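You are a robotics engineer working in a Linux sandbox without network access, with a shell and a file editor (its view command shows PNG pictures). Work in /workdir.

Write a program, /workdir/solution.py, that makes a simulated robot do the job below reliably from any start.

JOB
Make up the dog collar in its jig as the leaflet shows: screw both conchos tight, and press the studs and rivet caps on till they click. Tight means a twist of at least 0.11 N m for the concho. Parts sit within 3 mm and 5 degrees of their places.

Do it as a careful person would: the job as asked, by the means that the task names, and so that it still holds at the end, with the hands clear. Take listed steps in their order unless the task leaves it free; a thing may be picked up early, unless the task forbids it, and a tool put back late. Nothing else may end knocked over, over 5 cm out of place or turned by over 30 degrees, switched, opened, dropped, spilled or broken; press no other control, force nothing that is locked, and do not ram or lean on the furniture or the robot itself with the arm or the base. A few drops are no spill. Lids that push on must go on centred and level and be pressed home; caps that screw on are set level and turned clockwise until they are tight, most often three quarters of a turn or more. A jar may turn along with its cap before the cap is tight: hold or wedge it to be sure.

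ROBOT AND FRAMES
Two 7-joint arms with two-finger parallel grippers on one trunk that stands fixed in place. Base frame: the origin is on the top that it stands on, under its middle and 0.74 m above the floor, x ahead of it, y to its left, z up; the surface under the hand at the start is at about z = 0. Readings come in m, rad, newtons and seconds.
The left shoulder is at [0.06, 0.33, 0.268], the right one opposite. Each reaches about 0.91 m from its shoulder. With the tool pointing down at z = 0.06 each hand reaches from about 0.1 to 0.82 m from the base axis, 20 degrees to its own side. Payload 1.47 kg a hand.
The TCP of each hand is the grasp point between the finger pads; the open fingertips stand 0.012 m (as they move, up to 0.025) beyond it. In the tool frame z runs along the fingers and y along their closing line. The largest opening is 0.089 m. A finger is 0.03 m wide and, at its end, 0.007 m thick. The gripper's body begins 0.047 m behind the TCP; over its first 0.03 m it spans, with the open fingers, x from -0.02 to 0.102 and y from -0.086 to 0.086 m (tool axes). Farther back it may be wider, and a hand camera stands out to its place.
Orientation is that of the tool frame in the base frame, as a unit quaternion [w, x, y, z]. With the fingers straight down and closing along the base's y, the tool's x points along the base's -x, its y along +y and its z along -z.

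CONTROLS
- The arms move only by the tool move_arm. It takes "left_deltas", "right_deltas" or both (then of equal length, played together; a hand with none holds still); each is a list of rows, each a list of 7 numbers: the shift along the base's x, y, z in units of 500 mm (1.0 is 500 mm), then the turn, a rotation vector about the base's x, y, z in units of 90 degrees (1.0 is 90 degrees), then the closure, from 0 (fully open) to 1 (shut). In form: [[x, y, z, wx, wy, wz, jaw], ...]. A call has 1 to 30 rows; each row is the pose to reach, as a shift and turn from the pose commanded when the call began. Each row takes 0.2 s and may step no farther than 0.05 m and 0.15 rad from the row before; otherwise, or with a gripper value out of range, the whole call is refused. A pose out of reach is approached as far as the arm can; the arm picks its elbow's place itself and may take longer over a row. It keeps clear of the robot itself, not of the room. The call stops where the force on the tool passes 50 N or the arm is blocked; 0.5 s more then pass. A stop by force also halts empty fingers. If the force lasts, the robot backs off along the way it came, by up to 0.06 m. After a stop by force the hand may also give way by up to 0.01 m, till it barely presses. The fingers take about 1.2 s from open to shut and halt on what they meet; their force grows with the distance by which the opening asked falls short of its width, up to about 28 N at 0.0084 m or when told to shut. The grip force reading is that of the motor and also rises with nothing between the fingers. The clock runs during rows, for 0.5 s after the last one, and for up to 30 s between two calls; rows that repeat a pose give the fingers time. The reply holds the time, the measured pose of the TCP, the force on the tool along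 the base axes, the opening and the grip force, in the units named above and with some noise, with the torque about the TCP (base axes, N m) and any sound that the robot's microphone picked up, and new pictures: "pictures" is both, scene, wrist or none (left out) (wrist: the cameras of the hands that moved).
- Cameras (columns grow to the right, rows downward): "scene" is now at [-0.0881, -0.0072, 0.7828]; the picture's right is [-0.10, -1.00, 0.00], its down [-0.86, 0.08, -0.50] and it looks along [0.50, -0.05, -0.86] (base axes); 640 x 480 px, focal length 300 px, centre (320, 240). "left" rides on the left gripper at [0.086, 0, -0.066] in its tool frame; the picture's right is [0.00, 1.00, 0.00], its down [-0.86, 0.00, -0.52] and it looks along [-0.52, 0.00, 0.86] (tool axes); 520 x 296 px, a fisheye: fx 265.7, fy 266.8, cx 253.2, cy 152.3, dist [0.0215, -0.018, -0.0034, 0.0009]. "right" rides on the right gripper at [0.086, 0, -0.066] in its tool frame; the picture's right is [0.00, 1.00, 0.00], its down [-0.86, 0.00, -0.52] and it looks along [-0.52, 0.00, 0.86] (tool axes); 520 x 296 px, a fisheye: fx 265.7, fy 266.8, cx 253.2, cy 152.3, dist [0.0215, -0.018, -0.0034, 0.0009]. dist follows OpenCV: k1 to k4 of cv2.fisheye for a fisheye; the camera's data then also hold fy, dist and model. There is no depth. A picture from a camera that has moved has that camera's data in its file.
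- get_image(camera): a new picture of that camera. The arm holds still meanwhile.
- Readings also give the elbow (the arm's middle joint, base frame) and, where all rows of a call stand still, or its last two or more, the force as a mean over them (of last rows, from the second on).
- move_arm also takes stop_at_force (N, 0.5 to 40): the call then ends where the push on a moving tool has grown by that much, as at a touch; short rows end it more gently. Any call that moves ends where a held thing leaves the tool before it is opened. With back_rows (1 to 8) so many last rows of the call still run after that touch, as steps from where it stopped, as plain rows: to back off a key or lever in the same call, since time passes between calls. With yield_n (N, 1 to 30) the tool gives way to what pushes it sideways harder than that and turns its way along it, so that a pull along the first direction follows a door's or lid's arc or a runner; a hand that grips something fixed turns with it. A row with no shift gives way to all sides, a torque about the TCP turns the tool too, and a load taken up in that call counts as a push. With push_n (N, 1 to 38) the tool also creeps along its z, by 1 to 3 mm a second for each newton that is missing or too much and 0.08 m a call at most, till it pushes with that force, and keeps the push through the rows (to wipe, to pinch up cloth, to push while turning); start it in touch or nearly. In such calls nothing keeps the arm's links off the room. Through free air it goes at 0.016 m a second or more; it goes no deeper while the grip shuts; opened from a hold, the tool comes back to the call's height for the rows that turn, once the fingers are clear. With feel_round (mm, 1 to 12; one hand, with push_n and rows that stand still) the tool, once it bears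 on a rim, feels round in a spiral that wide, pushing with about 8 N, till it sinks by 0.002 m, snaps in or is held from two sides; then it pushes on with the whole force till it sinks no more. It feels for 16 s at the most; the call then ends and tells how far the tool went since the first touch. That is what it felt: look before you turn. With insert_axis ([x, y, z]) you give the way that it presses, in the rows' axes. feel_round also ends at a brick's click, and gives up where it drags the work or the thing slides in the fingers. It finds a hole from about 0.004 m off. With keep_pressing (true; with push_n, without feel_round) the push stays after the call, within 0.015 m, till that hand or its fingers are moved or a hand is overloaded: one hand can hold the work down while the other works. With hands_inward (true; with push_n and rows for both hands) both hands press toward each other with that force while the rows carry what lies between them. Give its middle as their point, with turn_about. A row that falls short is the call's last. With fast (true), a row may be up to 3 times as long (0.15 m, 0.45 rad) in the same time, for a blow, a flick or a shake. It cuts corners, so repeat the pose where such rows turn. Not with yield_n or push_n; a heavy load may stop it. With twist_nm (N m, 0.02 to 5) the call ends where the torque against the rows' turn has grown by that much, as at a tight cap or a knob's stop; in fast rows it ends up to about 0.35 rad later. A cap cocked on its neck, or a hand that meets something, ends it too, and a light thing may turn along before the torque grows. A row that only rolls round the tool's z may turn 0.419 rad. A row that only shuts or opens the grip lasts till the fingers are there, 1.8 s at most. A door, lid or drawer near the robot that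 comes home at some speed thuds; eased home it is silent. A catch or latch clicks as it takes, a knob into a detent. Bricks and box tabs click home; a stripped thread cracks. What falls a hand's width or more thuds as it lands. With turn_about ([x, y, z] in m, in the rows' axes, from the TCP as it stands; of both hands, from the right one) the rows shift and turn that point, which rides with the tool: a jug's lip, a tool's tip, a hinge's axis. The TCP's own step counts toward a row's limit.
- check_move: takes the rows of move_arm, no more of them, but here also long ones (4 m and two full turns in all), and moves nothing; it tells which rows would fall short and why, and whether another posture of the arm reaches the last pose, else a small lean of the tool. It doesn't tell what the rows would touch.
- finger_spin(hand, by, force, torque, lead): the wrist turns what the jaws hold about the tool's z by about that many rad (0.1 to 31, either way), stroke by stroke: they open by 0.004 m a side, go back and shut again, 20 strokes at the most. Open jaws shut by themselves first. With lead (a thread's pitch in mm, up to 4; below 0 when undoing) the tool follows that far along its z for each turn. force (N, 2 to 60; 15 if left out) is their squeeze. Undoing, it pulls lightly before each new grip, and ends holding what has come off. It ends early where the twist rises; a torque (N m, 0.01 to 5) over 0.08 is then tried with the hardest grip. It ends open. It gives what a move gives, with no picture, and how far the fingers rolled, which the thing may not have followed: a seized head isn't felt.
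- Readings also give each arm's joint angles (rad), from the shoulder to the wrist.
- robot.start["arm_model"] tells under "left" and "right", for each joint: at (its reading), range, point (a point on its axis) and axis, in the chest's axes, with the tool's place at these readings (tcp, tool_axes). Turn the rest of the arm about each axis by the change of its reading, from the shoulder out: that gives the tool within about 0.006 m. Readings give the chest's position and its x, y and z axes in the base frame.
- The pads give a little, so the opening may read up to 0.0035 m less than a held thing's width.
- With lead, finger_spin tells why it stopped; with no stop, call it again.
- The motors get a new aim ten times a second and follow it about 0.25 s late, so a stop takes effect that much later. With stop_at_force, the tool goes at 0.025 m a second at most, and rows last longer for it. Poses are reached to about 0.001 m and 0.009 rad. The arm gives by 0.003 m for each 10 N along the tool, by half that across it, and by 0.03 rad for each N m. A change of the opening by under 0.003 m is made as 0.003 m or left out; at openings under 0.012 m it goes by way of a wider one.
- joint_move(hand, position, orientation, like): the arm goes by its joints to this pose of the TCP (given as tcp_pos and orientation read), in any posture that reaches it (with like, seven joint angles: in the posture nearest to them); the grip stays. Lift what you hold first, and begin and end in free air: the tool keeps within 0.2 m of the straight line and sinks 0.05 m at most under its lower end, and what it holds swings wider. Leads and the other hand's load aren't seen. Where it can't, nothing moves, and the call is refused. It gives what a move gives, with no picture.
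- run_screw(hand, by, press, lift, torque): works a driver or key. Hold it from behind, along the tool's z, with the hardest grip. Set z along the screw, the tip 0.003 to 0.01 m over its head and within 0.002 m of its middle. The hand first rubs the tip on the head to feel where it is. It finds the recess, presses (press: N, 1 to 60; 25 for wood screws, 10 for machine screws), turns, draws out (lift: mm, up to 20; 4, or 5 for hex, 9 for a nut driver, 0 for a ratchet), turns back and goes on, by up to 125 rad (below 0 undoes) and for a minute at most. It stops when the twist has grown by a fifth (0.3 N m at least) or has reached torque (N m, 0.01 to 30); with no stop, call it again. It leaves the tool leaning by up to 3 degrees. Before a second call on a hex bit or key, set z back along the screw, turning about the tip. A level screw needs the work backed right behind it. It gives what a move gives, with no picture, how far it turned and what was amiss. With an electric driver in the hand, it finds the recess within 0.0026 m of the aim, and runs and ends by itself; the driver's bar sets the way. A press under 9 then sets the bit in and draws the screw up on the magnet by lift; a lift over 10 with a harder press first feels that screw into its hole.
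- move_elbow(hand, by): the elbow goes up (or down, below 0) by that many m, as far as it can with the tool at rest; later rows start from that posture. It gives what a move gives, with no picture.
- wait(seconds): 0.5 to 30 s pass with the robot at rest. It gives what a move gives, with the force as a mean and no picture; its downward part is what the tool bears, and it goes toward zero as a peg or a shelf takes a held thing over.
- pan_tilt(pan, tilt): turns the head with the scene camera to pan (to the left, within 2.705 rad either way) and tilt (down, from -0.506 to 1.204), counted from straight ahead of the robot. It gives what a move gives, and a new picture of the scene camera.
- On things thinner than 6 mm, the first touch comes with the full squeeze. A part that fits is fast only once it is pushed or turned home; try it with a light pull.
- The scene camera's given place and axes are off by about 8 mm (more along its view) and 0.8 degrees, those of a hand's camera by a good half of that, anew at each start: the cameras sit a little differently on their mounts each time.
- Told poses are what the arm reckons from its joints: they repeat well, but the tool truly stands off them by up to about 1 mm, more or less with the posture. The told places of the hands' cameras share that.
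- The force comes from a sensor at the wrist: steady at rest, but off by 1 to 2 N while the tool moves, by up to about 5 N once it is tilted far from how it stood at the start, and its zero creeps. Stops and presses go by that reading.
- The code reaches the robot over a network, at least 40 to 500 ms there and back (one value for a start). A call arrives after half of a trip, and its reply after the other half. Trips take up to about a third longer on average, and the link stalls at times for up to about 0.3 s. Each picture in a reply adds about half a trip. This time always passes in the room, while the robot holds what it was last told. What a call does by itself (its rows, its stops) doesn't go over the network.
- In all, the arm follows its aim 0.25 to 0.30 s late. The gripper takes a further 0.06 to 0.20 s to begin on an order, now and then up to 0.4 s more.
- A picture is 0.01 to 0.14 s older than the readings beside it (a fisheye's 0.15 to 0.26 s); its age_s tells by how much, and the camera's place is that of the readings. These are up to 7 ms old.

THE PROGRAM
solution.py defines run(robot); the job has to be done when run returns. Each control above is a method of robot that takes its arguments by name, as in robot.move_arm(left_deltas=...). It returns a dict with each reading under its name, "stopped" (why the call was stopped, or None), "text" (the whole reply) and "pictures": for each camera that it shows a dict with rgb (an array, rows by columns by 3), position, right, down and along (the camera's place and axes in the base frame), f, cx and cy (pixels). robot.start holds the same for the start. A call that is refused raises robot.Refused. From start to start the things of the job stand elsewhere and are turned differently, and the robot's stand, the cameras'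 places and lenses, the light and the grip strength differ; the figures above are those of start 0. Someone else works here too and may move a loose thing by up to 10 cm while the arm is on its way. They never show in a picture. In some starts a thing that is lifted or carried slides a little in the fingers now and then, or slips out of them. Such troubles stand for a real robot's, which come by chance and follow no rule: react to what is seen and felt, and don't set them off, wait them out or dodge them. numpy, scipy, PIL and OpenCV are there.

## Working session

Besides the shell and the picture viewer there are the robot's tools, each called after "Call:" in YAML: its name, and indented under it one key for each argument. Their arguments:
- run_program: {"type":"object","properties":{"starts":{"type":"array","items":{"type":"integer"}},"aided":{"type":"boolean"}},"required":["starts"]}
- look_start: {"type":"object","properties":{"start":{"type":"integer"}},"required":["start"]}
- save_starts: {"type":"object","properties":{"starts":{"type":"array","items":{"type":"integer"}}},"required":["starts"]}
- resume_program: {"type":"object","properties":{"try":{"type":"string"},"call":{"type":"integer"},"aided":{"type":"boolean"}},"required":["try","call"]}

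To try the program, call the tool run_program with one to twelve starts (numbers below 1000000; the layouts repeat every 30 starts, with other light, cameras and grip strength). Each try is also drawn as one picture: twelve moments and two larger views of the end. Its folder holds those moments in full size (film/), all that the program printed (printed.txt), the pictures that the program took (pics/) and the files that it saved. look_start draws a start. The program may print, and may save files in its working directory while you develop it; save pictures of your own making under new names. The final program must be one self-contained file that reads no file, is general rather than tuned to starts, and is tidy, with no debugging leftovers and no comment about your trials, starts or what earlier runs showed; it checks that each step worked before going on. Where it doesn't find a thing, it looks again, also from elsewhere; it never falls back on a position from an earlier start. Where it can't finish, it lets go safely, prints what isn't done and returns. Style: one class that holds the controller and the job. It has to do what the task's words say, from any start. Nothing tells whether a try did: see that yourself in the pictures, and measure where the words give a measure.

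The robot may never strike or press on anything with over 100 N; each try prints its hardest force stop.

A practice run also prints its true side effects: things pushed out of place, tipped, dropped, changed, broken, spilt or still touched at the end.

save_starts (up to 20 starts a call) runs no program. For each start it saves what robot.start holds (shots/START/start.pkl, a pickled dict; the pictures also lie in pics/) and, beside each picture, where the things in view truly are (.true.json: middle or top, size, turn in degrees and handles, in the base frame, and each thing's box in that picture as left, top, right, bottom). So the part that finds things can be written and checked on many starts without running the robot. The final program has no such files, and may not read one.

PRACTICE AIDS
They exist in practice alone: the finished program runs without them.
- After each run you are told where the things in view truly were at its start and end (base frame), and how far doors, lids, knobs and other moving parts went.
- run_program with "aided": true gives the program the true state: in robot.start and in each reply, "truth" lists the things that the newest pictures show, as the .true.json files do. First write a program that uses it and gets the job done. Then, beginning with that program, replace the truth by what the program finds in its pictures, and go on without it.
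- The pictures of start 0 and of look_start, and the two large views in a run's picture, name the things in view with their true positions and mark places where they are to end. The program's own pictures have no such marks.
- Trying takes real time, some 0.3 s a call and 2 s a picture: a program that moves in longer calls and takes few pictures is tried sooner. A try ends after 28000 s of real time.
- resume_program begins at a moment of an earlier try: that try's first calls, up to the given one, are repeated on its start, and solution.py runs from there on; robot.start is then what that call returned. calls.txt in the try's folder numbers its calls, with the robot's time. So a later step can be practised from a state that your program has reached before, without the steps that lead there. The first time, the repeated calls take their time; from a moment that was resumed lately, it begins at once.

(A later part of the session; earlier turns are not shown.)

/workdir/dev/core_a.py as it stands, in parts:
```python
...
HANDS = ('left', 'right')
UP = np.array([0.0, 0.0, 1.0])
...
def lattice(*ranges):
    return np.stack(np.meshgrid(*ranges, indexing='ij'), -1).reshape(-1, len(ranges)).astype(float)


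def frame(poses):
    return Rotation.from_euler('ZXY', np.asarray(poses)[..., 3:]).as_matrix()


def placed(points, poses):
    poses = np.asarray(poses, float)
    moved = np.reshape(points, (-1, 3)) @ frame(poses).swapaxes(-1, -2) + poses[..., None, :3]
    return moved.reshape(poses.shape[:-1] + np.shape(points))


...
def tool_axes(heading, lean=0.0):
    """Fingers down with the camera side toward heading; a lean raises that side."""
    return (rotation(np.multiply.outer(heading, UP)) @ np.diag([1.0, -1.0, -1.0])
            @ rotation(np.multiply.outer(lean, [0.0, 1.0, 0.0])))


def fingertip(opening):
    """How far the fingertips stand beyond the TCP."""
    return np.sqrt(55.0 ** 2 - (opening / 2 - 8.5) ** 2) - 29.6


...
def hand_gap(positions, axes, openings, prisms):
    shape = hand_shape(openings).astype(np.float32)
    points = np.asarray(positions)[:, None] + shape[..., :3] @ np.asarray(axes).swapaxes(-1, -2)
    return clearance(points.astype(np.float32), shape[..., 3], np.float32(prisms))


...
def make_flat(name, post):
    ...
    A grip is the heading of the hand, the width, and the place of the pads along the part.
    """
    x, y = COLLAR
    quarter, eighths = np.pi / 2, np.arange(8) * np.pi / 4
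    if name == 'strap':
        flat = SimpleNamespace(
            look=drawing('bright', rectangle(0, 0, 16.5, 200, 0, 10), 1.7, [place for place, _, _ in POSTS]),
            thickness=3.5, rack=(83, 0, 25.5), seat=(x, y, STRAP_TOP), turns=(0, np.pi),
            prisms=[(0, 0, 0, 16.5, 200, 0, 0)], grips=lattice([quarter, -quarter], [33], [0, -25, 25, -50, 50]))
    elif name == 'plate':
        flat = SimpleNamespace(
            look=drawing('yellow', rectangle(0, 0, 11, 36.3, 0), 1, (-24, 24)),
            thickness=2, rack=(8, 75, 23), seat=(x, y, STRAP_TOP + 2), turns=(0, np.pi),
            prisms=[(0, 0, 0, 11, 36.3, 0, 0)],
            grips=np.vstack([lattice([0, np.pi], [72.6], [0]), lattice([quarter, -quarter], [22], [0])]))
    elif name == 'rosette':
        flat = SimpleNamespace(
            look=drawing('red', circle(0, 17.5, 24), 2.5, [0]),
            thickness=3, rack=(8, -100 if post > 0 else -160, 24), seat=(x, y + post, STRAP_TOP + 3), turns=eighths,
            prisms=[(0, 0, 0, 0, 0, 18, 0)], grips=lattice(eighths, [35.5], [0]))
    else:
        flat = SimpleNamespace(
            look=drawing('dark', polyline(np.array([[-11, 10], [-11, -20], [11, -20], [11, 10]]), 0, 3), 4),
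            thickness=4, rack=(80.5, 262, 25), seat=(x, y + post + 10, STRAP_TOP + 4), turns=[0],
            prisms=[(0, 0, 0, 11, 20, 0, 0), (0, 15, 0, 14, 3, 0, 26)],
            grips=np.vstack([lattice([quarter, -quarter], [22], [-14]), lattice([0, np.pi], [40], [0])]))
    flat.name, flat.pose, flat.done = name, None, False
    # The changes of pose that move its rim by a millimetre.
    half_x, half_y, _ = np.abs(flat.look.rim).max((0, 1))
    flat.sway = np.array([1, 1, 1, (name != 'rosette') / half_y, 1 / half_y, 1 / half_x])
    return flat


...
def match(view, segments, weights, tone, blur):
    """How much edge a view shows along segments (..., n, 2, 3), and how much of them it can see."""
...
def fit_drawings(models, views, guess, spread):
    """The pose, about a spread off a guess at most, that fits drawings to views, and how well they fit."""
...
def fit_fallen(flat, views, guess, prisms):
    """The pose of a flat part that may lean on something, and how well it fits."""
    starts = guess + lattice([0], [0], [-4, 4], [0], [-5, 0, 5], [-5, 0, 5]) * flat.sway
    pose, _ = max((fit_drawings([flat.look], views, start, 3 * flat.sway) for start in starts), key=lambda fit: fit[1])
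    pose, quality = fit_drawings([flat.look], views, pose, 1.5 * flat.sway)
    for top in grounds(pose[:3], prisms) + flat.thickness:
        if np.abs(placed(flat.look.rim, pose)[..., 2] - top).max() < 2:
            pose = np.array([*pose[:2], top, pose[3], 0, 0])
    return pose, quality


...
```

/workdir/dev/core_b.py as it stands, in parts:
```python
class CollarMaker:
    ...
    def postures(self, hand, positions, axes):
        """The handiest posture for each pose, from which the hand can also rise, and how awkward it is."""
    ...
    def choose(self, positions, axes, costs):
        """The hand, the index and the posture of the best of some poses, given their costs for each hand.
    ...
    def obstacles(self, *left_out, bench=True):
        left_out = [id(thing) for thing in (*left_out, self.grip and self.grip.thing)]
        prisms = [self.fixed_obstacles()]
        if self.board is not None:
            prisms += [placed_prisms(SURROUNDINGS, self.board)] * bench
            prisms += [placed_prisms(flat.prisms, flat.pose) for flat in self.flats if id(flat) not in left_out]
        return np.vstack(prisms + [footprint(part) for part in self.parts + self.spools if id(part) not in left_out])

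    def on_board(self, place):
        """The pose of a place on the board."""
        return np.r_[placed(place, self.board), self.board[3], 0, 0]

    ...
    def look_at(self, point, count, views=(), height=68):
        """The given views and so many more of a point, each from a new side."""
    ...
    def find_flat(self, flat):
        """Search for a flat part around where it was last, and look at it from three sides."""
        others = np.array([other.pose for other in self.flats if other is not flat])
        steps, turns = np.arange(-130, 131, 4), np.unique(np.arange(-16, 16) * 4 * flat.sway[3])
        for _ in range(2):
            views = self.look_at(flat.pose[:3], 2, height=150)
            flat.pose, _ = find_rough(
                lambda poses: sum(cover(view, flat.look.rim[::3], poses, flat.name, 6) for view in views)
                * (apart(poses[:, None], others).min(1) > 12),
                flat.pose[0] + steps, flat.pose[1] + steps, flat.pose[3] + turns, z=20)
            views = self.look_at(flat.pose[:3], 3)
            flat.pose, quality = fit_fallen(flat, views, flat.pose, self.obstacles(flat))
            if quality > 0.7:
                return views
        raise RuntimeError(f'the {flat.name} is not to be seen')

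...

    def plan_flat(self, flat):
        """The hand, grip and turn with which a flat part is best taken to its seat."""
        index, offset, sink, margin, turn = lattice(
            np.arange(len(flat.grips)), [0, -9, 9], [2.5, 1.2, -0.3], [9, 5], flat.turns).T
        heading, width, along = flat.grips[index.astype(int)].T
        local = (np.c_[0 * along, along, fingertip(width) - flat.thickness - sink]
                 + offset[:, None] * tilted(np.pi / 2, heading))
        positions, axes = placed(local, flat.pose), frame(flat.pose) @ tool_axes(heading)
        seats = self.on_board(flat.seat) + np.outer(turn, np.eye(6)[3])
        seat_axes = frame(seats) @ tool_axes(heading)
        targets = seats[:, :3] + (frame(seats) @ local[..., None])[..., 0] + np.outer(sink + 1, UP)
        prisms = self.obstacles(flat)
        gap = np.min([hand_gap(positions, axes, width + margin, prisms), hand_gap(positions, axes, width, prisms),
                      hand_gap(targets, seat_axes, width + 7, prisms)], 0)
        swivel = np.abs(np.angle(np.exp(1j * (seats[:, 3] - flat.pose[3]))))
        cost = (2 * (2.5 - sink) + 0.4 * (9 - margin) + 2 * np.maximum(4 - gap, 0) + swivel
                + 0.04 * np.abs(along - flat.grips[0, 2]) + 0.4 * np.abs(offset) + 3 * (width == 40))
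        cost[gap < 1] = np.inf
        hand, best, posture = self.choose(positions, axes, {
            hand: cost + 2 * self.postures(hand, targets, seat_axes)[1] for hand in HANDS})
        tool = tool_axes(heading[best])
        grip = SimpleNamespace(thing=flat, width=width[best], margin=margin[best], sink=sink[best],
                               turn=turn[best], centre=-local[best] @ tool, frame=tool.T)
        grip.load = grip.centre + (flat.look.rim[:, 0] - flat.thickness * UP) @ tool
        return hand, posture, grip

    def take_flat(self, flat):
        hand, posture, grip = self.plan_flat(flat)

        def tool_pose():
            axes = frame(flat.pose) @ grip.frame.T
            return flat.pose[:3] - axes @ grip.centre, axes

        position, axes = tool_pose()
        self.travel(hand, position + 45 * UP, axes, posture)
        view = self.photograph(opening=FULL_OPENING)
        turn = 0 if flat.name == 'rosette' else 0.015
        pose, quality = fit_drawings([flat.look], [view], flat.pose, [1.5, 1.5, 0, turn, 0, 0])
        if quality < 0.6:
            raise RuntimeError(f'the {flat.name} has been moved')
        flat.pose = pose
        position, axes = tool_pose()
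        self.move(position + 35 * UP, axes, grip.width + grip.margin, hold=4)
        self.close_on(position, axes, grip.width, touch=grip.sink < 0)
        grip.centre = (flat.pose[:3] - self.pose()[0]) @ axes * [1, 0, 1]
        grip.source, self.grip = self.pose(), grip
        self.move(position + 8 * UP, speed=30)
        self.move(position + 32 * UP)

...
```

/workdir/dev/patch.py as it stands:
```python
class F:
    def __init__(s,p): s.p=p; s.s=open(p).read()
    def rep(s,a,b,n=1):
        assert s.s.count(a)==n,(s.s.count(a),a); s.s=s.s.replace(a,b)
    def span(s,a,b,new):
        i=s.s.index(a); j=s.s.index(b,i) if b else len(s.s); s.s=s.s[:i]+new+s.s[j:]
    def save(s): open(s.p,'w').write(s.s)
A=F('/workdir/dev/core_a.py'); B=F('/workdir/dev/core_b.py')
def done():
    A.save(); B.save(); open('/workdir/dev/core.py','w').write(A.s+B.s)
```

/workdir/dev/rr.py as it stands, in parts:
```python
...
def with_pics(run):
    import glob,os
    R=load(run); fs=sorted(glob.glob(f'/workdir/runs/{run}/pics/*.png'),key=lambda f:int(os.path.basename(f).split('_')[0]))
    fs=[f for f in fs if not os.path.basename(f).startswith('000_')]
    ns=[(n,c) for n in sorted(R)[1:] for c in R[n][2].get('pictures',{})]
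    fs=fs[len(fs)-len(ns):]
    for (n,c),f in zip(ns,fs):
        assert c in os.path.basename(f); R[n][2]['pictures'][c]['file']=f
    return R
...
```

Call:
run_program:
  starts: [120,124,127,139]
  aided: true

```text
start 120: the program ran to its end; ended at 456 s after 199 calls; force stops 0; side effects: none; picture: runs/025_start120/film.png
truly, at the start (base frame, m): tan face strap middle [0.363, -0.055, 0.024], turned -90.0 degrees; brass collar plate middle [0.288, 0.02, 0.022], turned -90.0 degrees; red rosette middle [0.288, -0.155, 0.023], turned -90.0 degrees; red rosette middle [0.288, -0.215, 0.023], turned -90.0 degrees; lead ring tab middle [0.361, 0.207, 0.036], turned -90.0 degrees; rivet cap middle [0.412, -0.116, 0.006], turned 85.0 degrees; rivet cap middle [0.32, 0.012, 0.018], turned 167.0 degrees; concho middle [0.412, 0.069, 0.007], turned -167.0 degrees; concho middle [0.393, -0.396, 0.013], turned 108.0 degrees; cone stud middle [0.365, 0.292, 0.006], turned 19.0 degrees; cone stud middle [0.321, 0.04, 0.019], turned -9.0 degrees; cone stud middle [0.317, 0.109, 0.019], turned 178.0 degrees; cone stud middle [0.408, -0.35, 0.007], turned 123.0 degrees; cone stud middle [0.391, -0.294, 0.019], turned 97.0 degrees; cone stud middle [0.325, -0.267, 0.019], turned -73.0 degrees; collar leaflet middle [0.565, 0.056, 0.133], turned -89.0 degrees
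truly, at the end (base frame, m): tan face strap middle [0.265, -0.062, 0.02], turned -88.0 degrees; brass collar plate middle [0.288, 0.02, 0.022], turned -90.0 degrees; red rosette middle [0.305, -0.152, 0.02], turned -100.0 degrees; red rosette middle [0.351, -0.2, 0.014], turned -60.0 degrees; lead ring tab middle [0.361, 0.207, 0.036], turned -90.0 degrees; rivet cap middle [0.412, -0.116, 0.006], turned 85.0 degrees; rivet cap middle [0.32, 0.012, 0.018], turned 167.0 degrees; concho middle [0.412, 0.069, 0.007], turned -167.0 degrees; concho middle [0.393, -0.396, 0.013], turned 108.0 degrees; cone stud middle [0.365, 0.292, 0.006], turned 19.0 degrees; cone stud middle [0.323, 0.048, 0.019], turned 82.0 degrees; cone stud middle [0.317, 0.107, 0.019], turned -92.0 degrees; cone stud middle [0.391, -0.294, 0.019], turned 97.0 degrees; cone stud middle [0.325, -0.267, 0.019], turned -73.0 degrees; folded orange t-shirt middle [0.113, 0.716, 0.029], turned -89.0 degrees; folded orange t-shirt middle [0.13, 0.721, 0.009], turned -91.0 degrees
Setback: DEV DROP.
Setback: DEV DROP.
Setback: DEV DROP.
Setback: DEV DROP.
Setback: no hand can get there.
Setback: no hand can get there.
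Setback: no hand can get there.
Setback: no hand can get there.
Setback: no hand can get there.
Setback: no hand can get there.
Not done: strap, plate, tab, rosette, rosette, stud on post 1, stud on post 2, concho on post 3, stud on post 4, cap on post 5, cap on post 6, stud on post 7, concho on post 8, stud on post 9, stud on post 10.

start 124: the program ran to its end; ended at 426 s after 165 calls; force stops 0; side effects: none; picture: runs/025_start124/film.png
truly, at the start (base frame, m): tan face strap middle [0.413, -0.005, 0.024], turned -90.0 degrees; brass collar plate middle [0.338, 0.07, 0.022], turned -90.0 degrees; red rosette middle [0.338, -0.105, 0.023], turned -90.0 degrees; red rosette middle [0.338, -0.165, 0.023], turned -90.0 degrees; lead ring tab middle [0.411, 0.257, 0.036], turned -90.0 degrees; rivet cap middle [0.503, -0.107, 0.006], turned 18.0 degrees; rivet cap middle [0.366, 0.173, 0.018], turned -131.0 degrees; concho middle [0.36, -0.005, 0.019], turned -163.0 degrees; concho middle [0.459, -0.254, 0.013], turned 40.0 degrees; cone stud middle [0.265, 0.336, 0.006], turned 145.0 degrees; cone stud middle [0.458, 0.161, 0.007], turned 73.0 degrees; cone stud middle [0.499, 0.014, 0.007], turned -44.0 degrees; cone stud middle [0.466, -0.312, 0.009], turned -19.0 degrees; cone stud middle [0.41, -0.295, 0.019], turned -137.0 degrees; cone stud middle [0.4, -0.255, 0.021], turned 90.0 degrees; collar board middle [0.33, -0.005, 0.013], turned -90.0 degrees
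truly, at the end (base frame, m): tan face strap middle [0.305, 0.011, 0.014], turned -90.0 degrees; brass collar plate middle [0.338, 0.07, 0.022], turned -90.0 degrees; red rosette middle [0.338, -0.105, 0.023], turned -90.0 degrees; red rosette middle [0.338, -0.165, 0.023], turned -90.0 degrees; lead ring tab middle [0.411, 0.257, 0.036], turned -90.0 degrees; rivet cap middle [0.503, -0.107, 0.006], turned 18.0 degrees; rivet cap middle [0.366, 0.173, 0.018], turned -131.0 degrees; concho middle [0.36, -0.005, 0.019], turned -163.0 degrees; concho middle [0.459, -0.254, 0.013], turned 40.0 degrees; cone stud middle [0.265, 0.336, 0.006], turned 145.0 degrees; cone stud middle [0.458, 0.161, 0.007], turned 73.0 degrees; cone stud middle [0.499, 0.014, 0.007], turned -44.0 degrees; folded orange t-shirt middle [0.163, 0.766, 0.029], turned -89.0 degrees; folded orange t-shirt middle [0.18, 0.771, 0.009], turned -91.0 degrees
Setback: DEV DROP.
Setback: DEV DROP.
Setback: no hand can get there.
Setback: no hand can get there.
Setback: no hand can get there.
Setback: no hand can get there.
Setback: no hand can get there.
Setback: no hand can get there.
Setback: no hand can get there.
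Setback: no hand can get there.
Not done: strap, plate, tab, rosette, rosette, stud on post 1, stud on post 2, concho on post 3, stud on post 4, cap on post 5, cap on post 6, stud on post 7, concho on post 8, stud on post 9, stud on post 10.

start 127: the program ran to its end; ended at 379 s after 154 calls; force stops 0; side effects: none; picture: runs/025_start127/film.png
truly, at the start (base frame, m): tan face strap middle [0.363, -0.105, 0.024], turned -90.0 degrees; brass collar plate middle [0.288, -0.03, 0.022], turned -90.0 degrees; red rosette middle [0.288, -0.205, 0.023], turned -90.0 degrees; red rosette middle [0.288, -0.265, 0.023], turned -90.0 degrees; lead ring tab middle [0.361, 0.157, 0.036], turned -90.0 degrees; rivet cap middle [0.405, 0.152, 0.006], turned 18.0 degrees; rivet cap middle [0.46, -0.213, 0.006], turned 75.0 degrees; concho middle [0.423, 0.042, 0.007], turned -137.0 degrees; concho middle [0.351, -0.392, 0.019], turned 37.0 degrees; cone stud middle [0.277, 0.241, 0.007], turned 159.0 degrees; cone stud middle [0.437, -0.159, 0.007], turned 39.0 degrees; cone stud middle [0.429, -0.069, 0.007], turned 159.0 degrees; cone stud middle [0.248, -0.452, 0.007], turned -179.0 degrees; cone stud middle [0.337, -0.453, 0.009], turned -97.0 degrees; cone stud middle [0.38, -0.334, 0.019], turned -155.0 degrees; collar leaflet middle [0.586, -0.009, 0.133], turned -89.0 degrees
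truly, at the end (base frame, m): tan face strap middle [0.329, -0.102, 0.02], turned -90.0 degrees; brass collar plate middle [0.288, -0.03, 0.022], turned -90.0 degrees; red rosette middle [0.288, -0.205, 0.023], turned -90.0 degrees; red rosette middle [0.288, -0.265, 0.023], turned -90.0 degrees; lead ring tab middle [0.361, 0.157, 0.036], turned -90.0 degrees; rivet cap middle [0.405, 0.152, 0.006], turned 18.0 degrees; concho middle [0.423, 0.042, 0.007], turned -137.0 degrees; concho middle [0.351, -0.392, 0.019], turned 37.0 degrees; cone stud middle [0.277, 0.241, 0.007], turned 159.0 degrees; cone stud middle [0.437, -0.159, 0.007], turned 39.0 degrees; cone stud middle [0.429, -0.069, 0.007], turned 159.0 degrees; cone stud middle [0.248, -0.452, 0.007], turned -179.0 degrees; folded orange t-shirt middle [0.114, 0.666, 0.029], turned -89.0 degrees; folded orange t-shirt middle [0.131, 0.671, 0.009], turned -91.0 degrees; orange t-shirt middle [0.537, 0.703, 0.048], its own corners (two of the hem, then the upper outer ends) [[0.443, 0.695, 0.007], [0.547, 0.721, 0.006], [0.456, 0.577, 0.016], [0.468, 0.762, 0.005]], the middle of its top edge [0.646, 0.671, 0.008], 12% lying open; washing box middle [0.545, 0.68, 0.043], turned -90.0 degrees
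Setback: DEV DROP.
Setback: no hand can get there.
Setback: no hand can get there.
Setback: no hand can get there.
Setback: no hand can get there.
Setback: no hand can get there.
Setback: no hand can get there.
Setback: no hand can get there.
Setback: no hand can get there.
Setback: no hand can get there.
Not done: strap, plate, tab, rosette, rosette, stud on post 1, stud on post 2, concho on post 3, stud on post 4, cap on post 5, cap on post 6, stud on post 7, concho on post 8, stud on post 9, stud on post 10.

start 139: the program ran to its end; ended at 445 s after 166 calls; force stops 0; side effects: none; picture: runs/025_start139/film.png
truly, at the start (base frame, m): tan face strap middle [0.363, 0.045, 0.024], turned -90.0 degrees; brass collar plate middle [0.288, 0.12, 0.022], turned -90.0 degrees; red rosette middle [0.288, -0.055, 0.023], turned -90.0 degrees; red rosette middle [0.288, -0.115, 0.023], turned -90.0 degrees; lead ring tab middle [0.361, 0.307, 0.036], turned -90.0 degrees; rivet cap middle [0.428, 0.098, 0.006], turned 127.0 degrees; rivet cap middle [0.414, 0.134, 0.006], turned -1.0 degrees; concho middle [0.288, -0.001, 0.019], turned 90.0 degrees; concho middle [0.338, -0.185, 0.019], turned 7.0 degrees; cone stud middle [0.32, 0.312, 0.019], turned -73.0 degrees; cone stud middle [0.288, 0.29, 0.021], turned 90.0 degrees; cone stud middle [0.442, 0.222, 0.007], turned 96.0 degrees; cone stud middle [0.354, -0.296, 0.006], turned 100.0 degrees; cone stud middle [0.388, -0.229, 0.019], turned -14.0 degrees; cone stud middle [0.243, -0.275, 0.019], turned 58.0 degrees; collar leaflet middle [0.57, 0.047, 0.133], turned -89.0 degrees
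truly, at the end (base frame, m): tan face strap middle [0.257, 0.052, 0.018], turned -90.0 degrees; brass collar plate middle [0.288, 0.12, 0.022], turned -90.0 degrees; red rosette middle [0.207, -0.058, 0.018], turned -162.0 degrees; lead ring tab middle [0.361, 0.307, 0.036], turned -90.0 degrees; rivet cap middle [0.428, 0.098, 0.006], turned 127.0 degrees; rivet cap middle [0.414, 0.134, 0.006], turned -1.0 degrees; concho middle [0.288, -0.001, 0.019], turned 90.0 degrees; concho middle [0.338, -0.185, 0.019], turned 7.0 degrees; cone stud middle [0.32, 0.312, 0.019], turned -73.0 degrees; cone stud middle [0.288, 0.29, 0.021], turned 90.0 degrees; cone stud middle [0.243, -0.275, 0.019], turned 58.0 degrees; folded orange t-shirt middle [0.114, 0.816, 0.029], turned -89.0 degrees; folded orange t-shirt middle [0.131, 0.821, 0.009], turned -91.0 degrees
Setback: DEV DROP.
Setback: DEV DROP.
Setback: no hand can get there.
Setback: no hand can get there.
Setback: no hand can get there.
Setback: no hand can get there.
Setback: no hand can get there.
Setback: no hand can get there.
Setback: no hand can get there.
Setback: no hand can get there.
Not done: strap, plate, tab, rosette, rosette, stud on post 1, stud on post 2, concho on post 3, stud on post 4, cap on post 5, cap on post 6, stud on post 7, concho on post 8, stud on post 9, stud on post 10.
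```

```bash
cd /workdir; for d in runs/025*; do echo "# $d"; grep -E '^ (found|holds|closed)|fallen|SETBACK' $d/log.txt | sed -E 's/ +/ /g; s/lay .* choose //' | cut -c1-190 | awk '/no hand/{c++} c<2' | grep -v 'DEV DROP'; done; dev/py - <<'E'
from rr import *
ims=[]
for run in ['025_start120','025_start124','025_start127','025_start139']:
    R=with_pics(run); ns=[n for n in R if n and R[n][2].get('pictures')][-5:]
    for n in (ns[0],ns[2],ns[3]):
        im=cv2.imread(list(R[n][2]['pictures'].values())[0]['file']); cv2.putText(im,f'{run} {n}',(5,20),0,0.6,(0,255,255),2); ims.append(im)
cv2.imwrite('out.png',np.vstack([np.hstack(ims[i:i+3]) for i in range(0,12,3)]))
E
```

```text
# runs/025_start120
 closed 54 right aim [362.6 -54.8 44.3] at [362.5 -54.7 44.1] x [-0.0, -1.0, 0.0] width 32.9 for 33.0
 holds strap [ 0.1 -0. 18.6] w 33.0 sink 2.5 margin 9.0
 fallen q 0.82 [316.5 -5.4 26.9] [ 0.3 2.9 -1.7] from [316.4 5.2 20. ] [1. 0. 0.]
 found 70 strap [316.5 -5.4 26.9] [ 0.3 2.9 -1.7] TRUE [318. -43. 23.] tilt 3 yaw -90.0 err [-1.5 37.6 3.9]
 closed 76 right aim [317.2 -56.7 43.2] at [317.6 -56.6 43.2] x [0.01, -1.0, -0.05] width 32.9 for 33.0
 holds strap [-49.9 0. 18.8] w 33.0 sink 2.5 margin 9.0
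 fallen q 0.67 [306.5 -24.6 27.5] [ 6.1 1.3 -3.3] from [306.2 -19.2 20. ] [5.9 0. 0. ]
 fallen q 1.43 [309. -43.6 26.6] [ 6.2 1.2 -3.4] from [309.5 -41.2 20. ] [5.9 0. 0. ]
 found 102 strap [309. -43.6 26.6] [ 6.2 1.2 -3.4] TRUE [309. -44. 25.] tilt 2 yaw -84.0 err [-0. 0.4 1.6]
 closed 108 right aim [308. -43.8 45.4] at [308. -43.9 45.6] x [-0.11, 0.99, 0.02] width 33.1 for 33.0
 holds strap [ 0.1 0. 19. ] w 33.0 sink 2.5 margin 9.0
 fallen q 0.71 [299. -20.6 26.9] [ 8.9 2.1 11.8] from [298.8 -24.7 20. ] [9.1 0. 0. ]
 found 124 strap [299. -20.6 26.9] [ 8.9 2.1 11.8] TRUE [302. -43. 24.] tilt 13 yaw -81.0 err [-3. 22.4 2.9]
 closed 130 right aim [302.9 -19.4 45.3] at [302.8 -19.4 45.5] x [-0.16, 0.99, 0.04] width 32.9 for 33.0
 holds strap [-0.1 0. 18.9] w 33.0 sink 2.5 margin 9.0
 fallen q 0.96 [265.3 -99.4 21.3] [ 1.7 0.1 -24. ] from [ 269.5 -104.9 20. ] [1.9 0. 0. ]
 found 146 strap [265.3 -99.4 21.3] [ 1.7 0.1 -24. ] TRUE [265. -62. 20.] tilt 21 yaw -88.0 err [ 0.3 -37.4 1.3]
!! SETBACK 146 no hand can get there
 fallen q 1.45 [264.3 -61.7 21.4] [ 1.7 0.1 -24.5] from [266.1 -65.2 20. ] [0.7 0. 0. ]
 found 156 strap [264.3 -61.7 21.4] [ 1.7 0.1 -24.5] TRUE [265. -62. 20.] tilt 21 yaw -88.0 err [-0.7 0.3 1.4]
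# runs/025_start124
 closed 54 right aim [413. -4.9 44.3] at [412.5 -4.7 44.6] x [-0.0, -1.0, 0.0] width 32.8 for 33.0
 holds strap [ 0.2 -0. 19.1] w 33.0 sink 2.5 margin 9.0
 fallen q 1.37 [332.8 9.2 27.4] [ 0.3 -0.5 -1.3] from [332.4 10.8 20. ] [-0.1 0. 0. ]
 found 70 strap [332.8 9.2 27.4] [ 0.3 -0.5 -1.3] TRUE [333. 9. 26.] tilt 1 yaw -90.0 err [-0.2 0.2 1.4]
 closed 76 right aim [332.7 -40.7 46.7] at [332.1 -40.4 47. ] x [0.0, -1.0, 0.01] width 32.8 for 33.0
 holds strap [-49.7 -0. 19.1] w 33.0 sink 2.5 margin 9.0
 fallen q 1.40 [304.8 11.3 15.5] [-0.2 0. 0. ] from [306.5 17.8 20. ] [-0.4 0. 0. ]
 found 92 strap [304.8 11.3 15.5] [-0.2 0. 0. ] TRUE [305. 11. 14.] tilt 0 yaw -90.0 err [-0.2 0.3 1.5]
!! SETBACK 92 no hand can get there
 fallen q 1.36 [304.8 11.4 15.5] [-0.3 0. 0. ] from [301.8 4.2 20. ] [0.1 0. 0. ]
 found 102 strap [304.8 11.4 15.5] [-0.3 0. 0. ] TRUE [305. 11. 14.] tilt 0 yaw -90.0 err [-0.2 0.4 1.5]
# runs/025_start127
 closed 55 right aim [ 363.2 -105.6 44.3] at [ 363.7 -105.8 44.2] x [0.0, -1.0, 0.0] width 32.7 for 33.0
 holds strap [-0.2 0. 18.7] w 33.0 sink 2.5 margin 9.0
 fallen q 1.24 [ 328.4 -102.3 20.7] [ 0.4 -0. -17.5] from [ 331.7 -106.6 20. ] [0.5 0. 0. ]
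 found 71 strap [ 328.4 -102.3 20.7] [ 0.4 -0. -17.5] TRUE [ 329. -102. 20.] tilt 21 yaw -90.0 err [-0.6 -0.3 0.7]
!! SETBACK 71 no hand can get there
 fallen q 1.20 [ 328.3 -102.1 20.4] [ 0.3 -0. -17.5] from [ 331.7 -102.7 20. ] [0.1 0. 0. ]
 found 81 strap [ 328.3 -102.1 20.4] [ 0.3 -0. -17.5] TRUE [ 329. -102. 20.] tilt 21 yaw -90.0 err [-0.7 -0.1 0.4]
# runs/025_start139
 closed 54 right aim [362.8 45.2 44.3] at [361.9 45.1 44.6] x [0.0, 1.0, 0.0] width 33.2 for 33.0
 holds strap [ 0.1 0. 19.1] w 33.0 sink 2.5 margin 9.0
 fallen q 1.35 [287.9 53.9 28.3] [-0.5 -0.9 2.1] from [287.5 53.5 20. ] [-0.4 0. 0. ]
 found 70 strap [287.9 53.9 28.3] [-0.5 -0.9 2.1] TRUE [288. 54. 26.] tilt 1 yaw -91.0 err [-0.1 -0.1 2.3]
 closed 76 right aim [288.6 54.1 47.1] at [288.6 54.1 47. ] x [0.01, 1.0, -0.02] width 32.9 for 33.0
 holds strap [ 0. -0. 18.7] w 33.0 sink 2.5 margin 9.0
 fallen q 1.32 [256.1 52.4 20.2] [ 0.4 0. -18.6] from [259.4 62.1 20. ] [-0.6 0. 0. ]
 found 92 strap [256.1 52.4 20.2] [ 0.4 0. -18.6] TRUE [257. 52. 18.] tilt 17 yaw -90.0 err [-0.9 0.4 2.2]
!! SETBACK 92 no hand can get there
 fallen q 1.31 [256.7 52.5 20.2] [ 0.4 0. -15.2] from [256.8 51.8 20. ] [0.6 0. 0. ]
 found 102 strap [256.7 52.5 20.2] [ 0.4 0. -15.2] TRUE [257. 52. 18.] tilt 17 yaw -90.0 err [-0.3 0.5 2.2]
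```

View /workdir/dev/out.png

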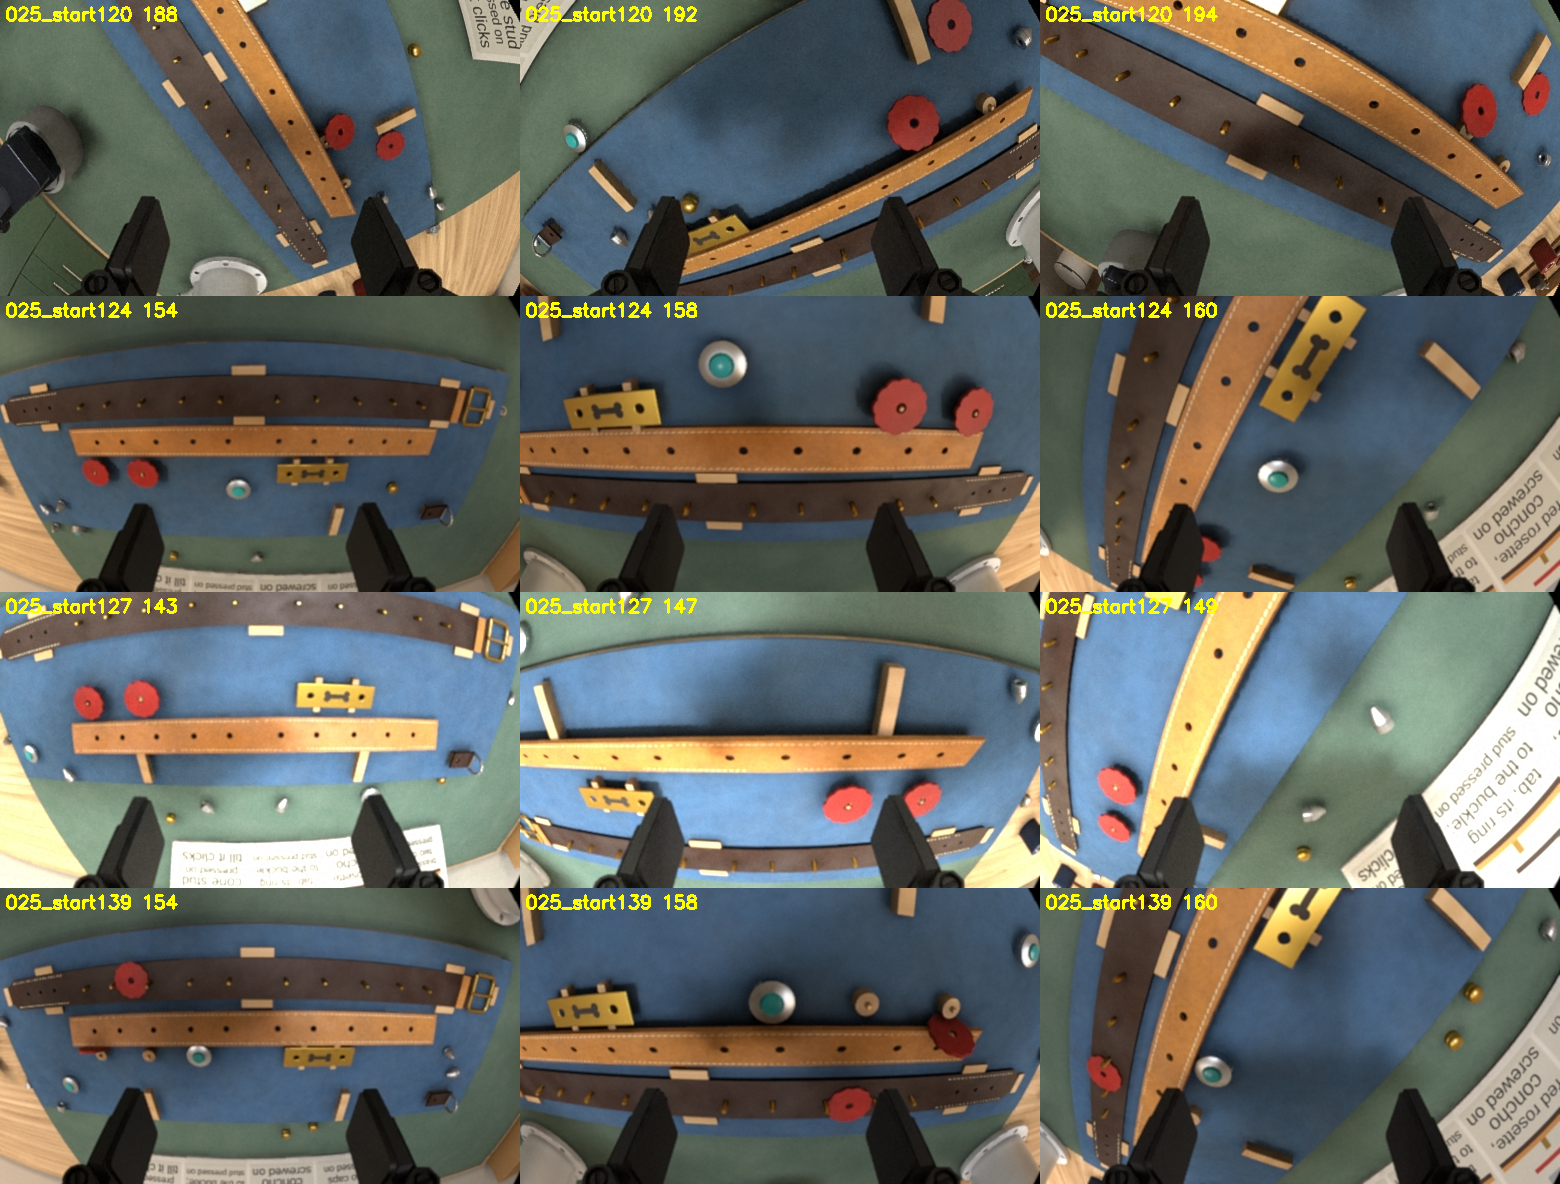

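```bash
cd /workdir; cat > /tmp/p.py <<'E'
from patch import *
A.rep("grips=lattice([quarter, -quarter], [33], [0, -25, 25, -50, 50]))","grips=lattice([quarter, -quarter], [33], np.arange(-100, 101, 25)))")
A.rep("grips=np.vstack([lattice([0, np.pi], [72.6], [0]), lattice([quarter, -quarter], [22], [0])]))",
      "grips=np.vstack([lattice([0, np.pi], [72.6], [0]), lattice([quarter, -quarter], [22], [0, -24, 24])]))")
A.rep("grips=np.vstack([lattice([quarter, -quarter], [22], [-14]), lattice([0, np.pi], [40], [0])]))",
      "grips=np.vstack([lattice([quarter, -quarter], [22], [-14, -23]), lattice([0, np.pi], [40], [0])]))")
A.rep("""    pose, quality = fit_drawings([flat.look], views, pose, 1.5 * flat.sway)
""","""    slides = pose + np.outer(np.arange(-70, 71), np.r_[frame(pose)[:, 1], 0, 0, 0])
    scores = sum(match(view, placed(flat.look.segments, slides), 1.0, flat.look.tone, 1.0)[0] for view in views)
    pose, quality = fit_drawings([flat.look], views, slides[np.argmax(scores)], 2 * flat.sway)
""")
B.rep("""            views = self.look_at(flat.pose[:3], 3)
            flat.pose, quality = fit_fallen""","""            views += self.look_at(flat.pose[:3], 3)
            flat.pose, quality = fit_fallen""")
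B.span("    def plan_flat(self, flat):","    def take_flat(self",'''    def plan_flat(self, flat):
        """The best grip on a flat part: one that takes it to its seat, or else one that frees it from a lean."""
        index, offset, aside, sink, margin, tilt, turn = lattice(
            np.arange(len(flat.grips)), [0, -9, 9], [0, -1.5, 1.5], [2.5, 1.2, -0.3], [9, 5], [1, 0], flat.turns).T
        heading, width, along = flat.grips[index.astype(int)].T
        axes = frame(flat.pose * np.c_[np.ones((len(tilt), 4)), tilt, tilt]) @ tool_axes(heading)
        frames = axes.swapaxes(1, 2) @ frame(flat.pose)
        skew = np.abs(frames[:, 1, 2])
        width = width * np.sqrt(1 - skew ** 2) + flat.thickness * skew
        pads = np.c_[offset, aside, fingertip(width) - sink - skew * width / 2]
        centres = pads - (frames @ np.c_[0 * along, along, 0 * along - flat.thickness][..., None])[..., 0]
        positions = flat.pose[:3] - (axes @ centres[..., None])[..., 0]
        seats = self.on_board(flat.seat) + np.outer(turn, np.eye(6)[3])
        seat_axes = frame(seats) @ frames.swapaxes(1, 2)
        targets = seats[:, :3] - (seat_axes @ centres[..., None])[..., 0] + np.outer(np.maximum(sink, 0) + 1, UP)
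        prisms = self.obstacles(flat)
        gap = np.minimum(hand_gap(positions, axes, width + margin, prisms), hand_gap(positions, axes, width, prisms))
        seat_gap = np.where(skew < 0.07, hand_gap(targets, seat_axes, width + 7, prisms), 0)
        swivel = np.abs(np.angle(np.exp(1j * (seats[:, 3] - flat.pose[3]))))
        cost = (2 * (2.5 - sink) + 0.4 * (9 - margin) + 2 * np.maximum(4 - gap, 0) + 2 * np.maximum(4 - seat_gap, 0)
                + swivel + 0.04 * np.abs(along - flat.balance) + 0.4 * np.abs(offset) + np.abs(aside) + 10 * skew
                + 0.2 * (1 - tilt) + 10 * (seat_gap < 1) + 20 * np.maximum(1 - gap, 0))
        likely = np.argsort(np.where(gap > 0.2, cost, np.inf))[:min(160, np.sum(gap > 0.2))]
        if not len(likely):
            return None
        hand, best, posture = self.choose(positions[likely], axes[likely], {
            hand: cost[likely] + np.minimum(2 * self.postures(hand, targets[likely], seat_axes[likely])[1], 30)
            for hand in HANDS})
        best = likely[best]
        grip = SimpleNamespace(thing=flat, width=width[best], margin=margin[best], sink=sink[best], turn=turn[best],
                               centre=centres[best], frame=frames[best], direct=seat_gap[best] >= 1)
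        grip.load = grip.centre + (flat.look.rim[:, 0] - flat.thickness * UP) @ grip.frame.T
        return hand, posture, grip

''')
done()
E
sed -n '/def take_flat/,/def is_seated/p' dev/core_b.py | head -30; grep -n "grip.centre = (flat.pose" dev/core_b.py
```

```text
    def take_flat(self, flat):
        hand, posture, grip = self.plan_flat(flat)

        def tool_pose():
            axes = frame(flat.pose) @ grip.frame.T
            return flat.pose[:3] - axes @ grip.centre, axes

        position, axes = tool_pose()
        self.travel(hand, position + 45 * UP, axes, posture)
        view = self.photograph(opening=FULL_OPENING)
        turn = 0 if flat.name == 'rosette' else 0.015
        pose, quality = fit_drawings([flat.look], [view], flat.pose, [1.5, 1.5, 0, turn, 0, 0])
        if quality < 0.6:
            raise RuntimeError(f'the {flat.name} has been moved')
        flat.pose = pose
        position, axes = tool_pose()
        self.move(position + 35 * UP, axes, grip.width + grip.margin, hold=4)
        self.close_on(position, axes, grip.width, touch=grip.sink < 0)
        grip.centre = (flat.pose[:3] - self.pose()[0]) @ axes * [1, 0, 1]
        grip.source, self.grip = self.pose(), grip
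        self.move(position + 8 * UP, speed=30)
        self.move(position + 32 * UP)

    def seat_flat(self, flat):
        """Carry the held flat part over its posts and let it down."""
        grip, hand = self.grip, self.hand

        def tool_pose():
            seat = self.on_board(flat.seat) + grip.turn * np.eye(6)[3]
            axes = frame(seat) @ grip.frame.T
599:        grip.centre = (flat.pose[:3] - self.pose()[0]) @ axes * [1, 0, 1]
```

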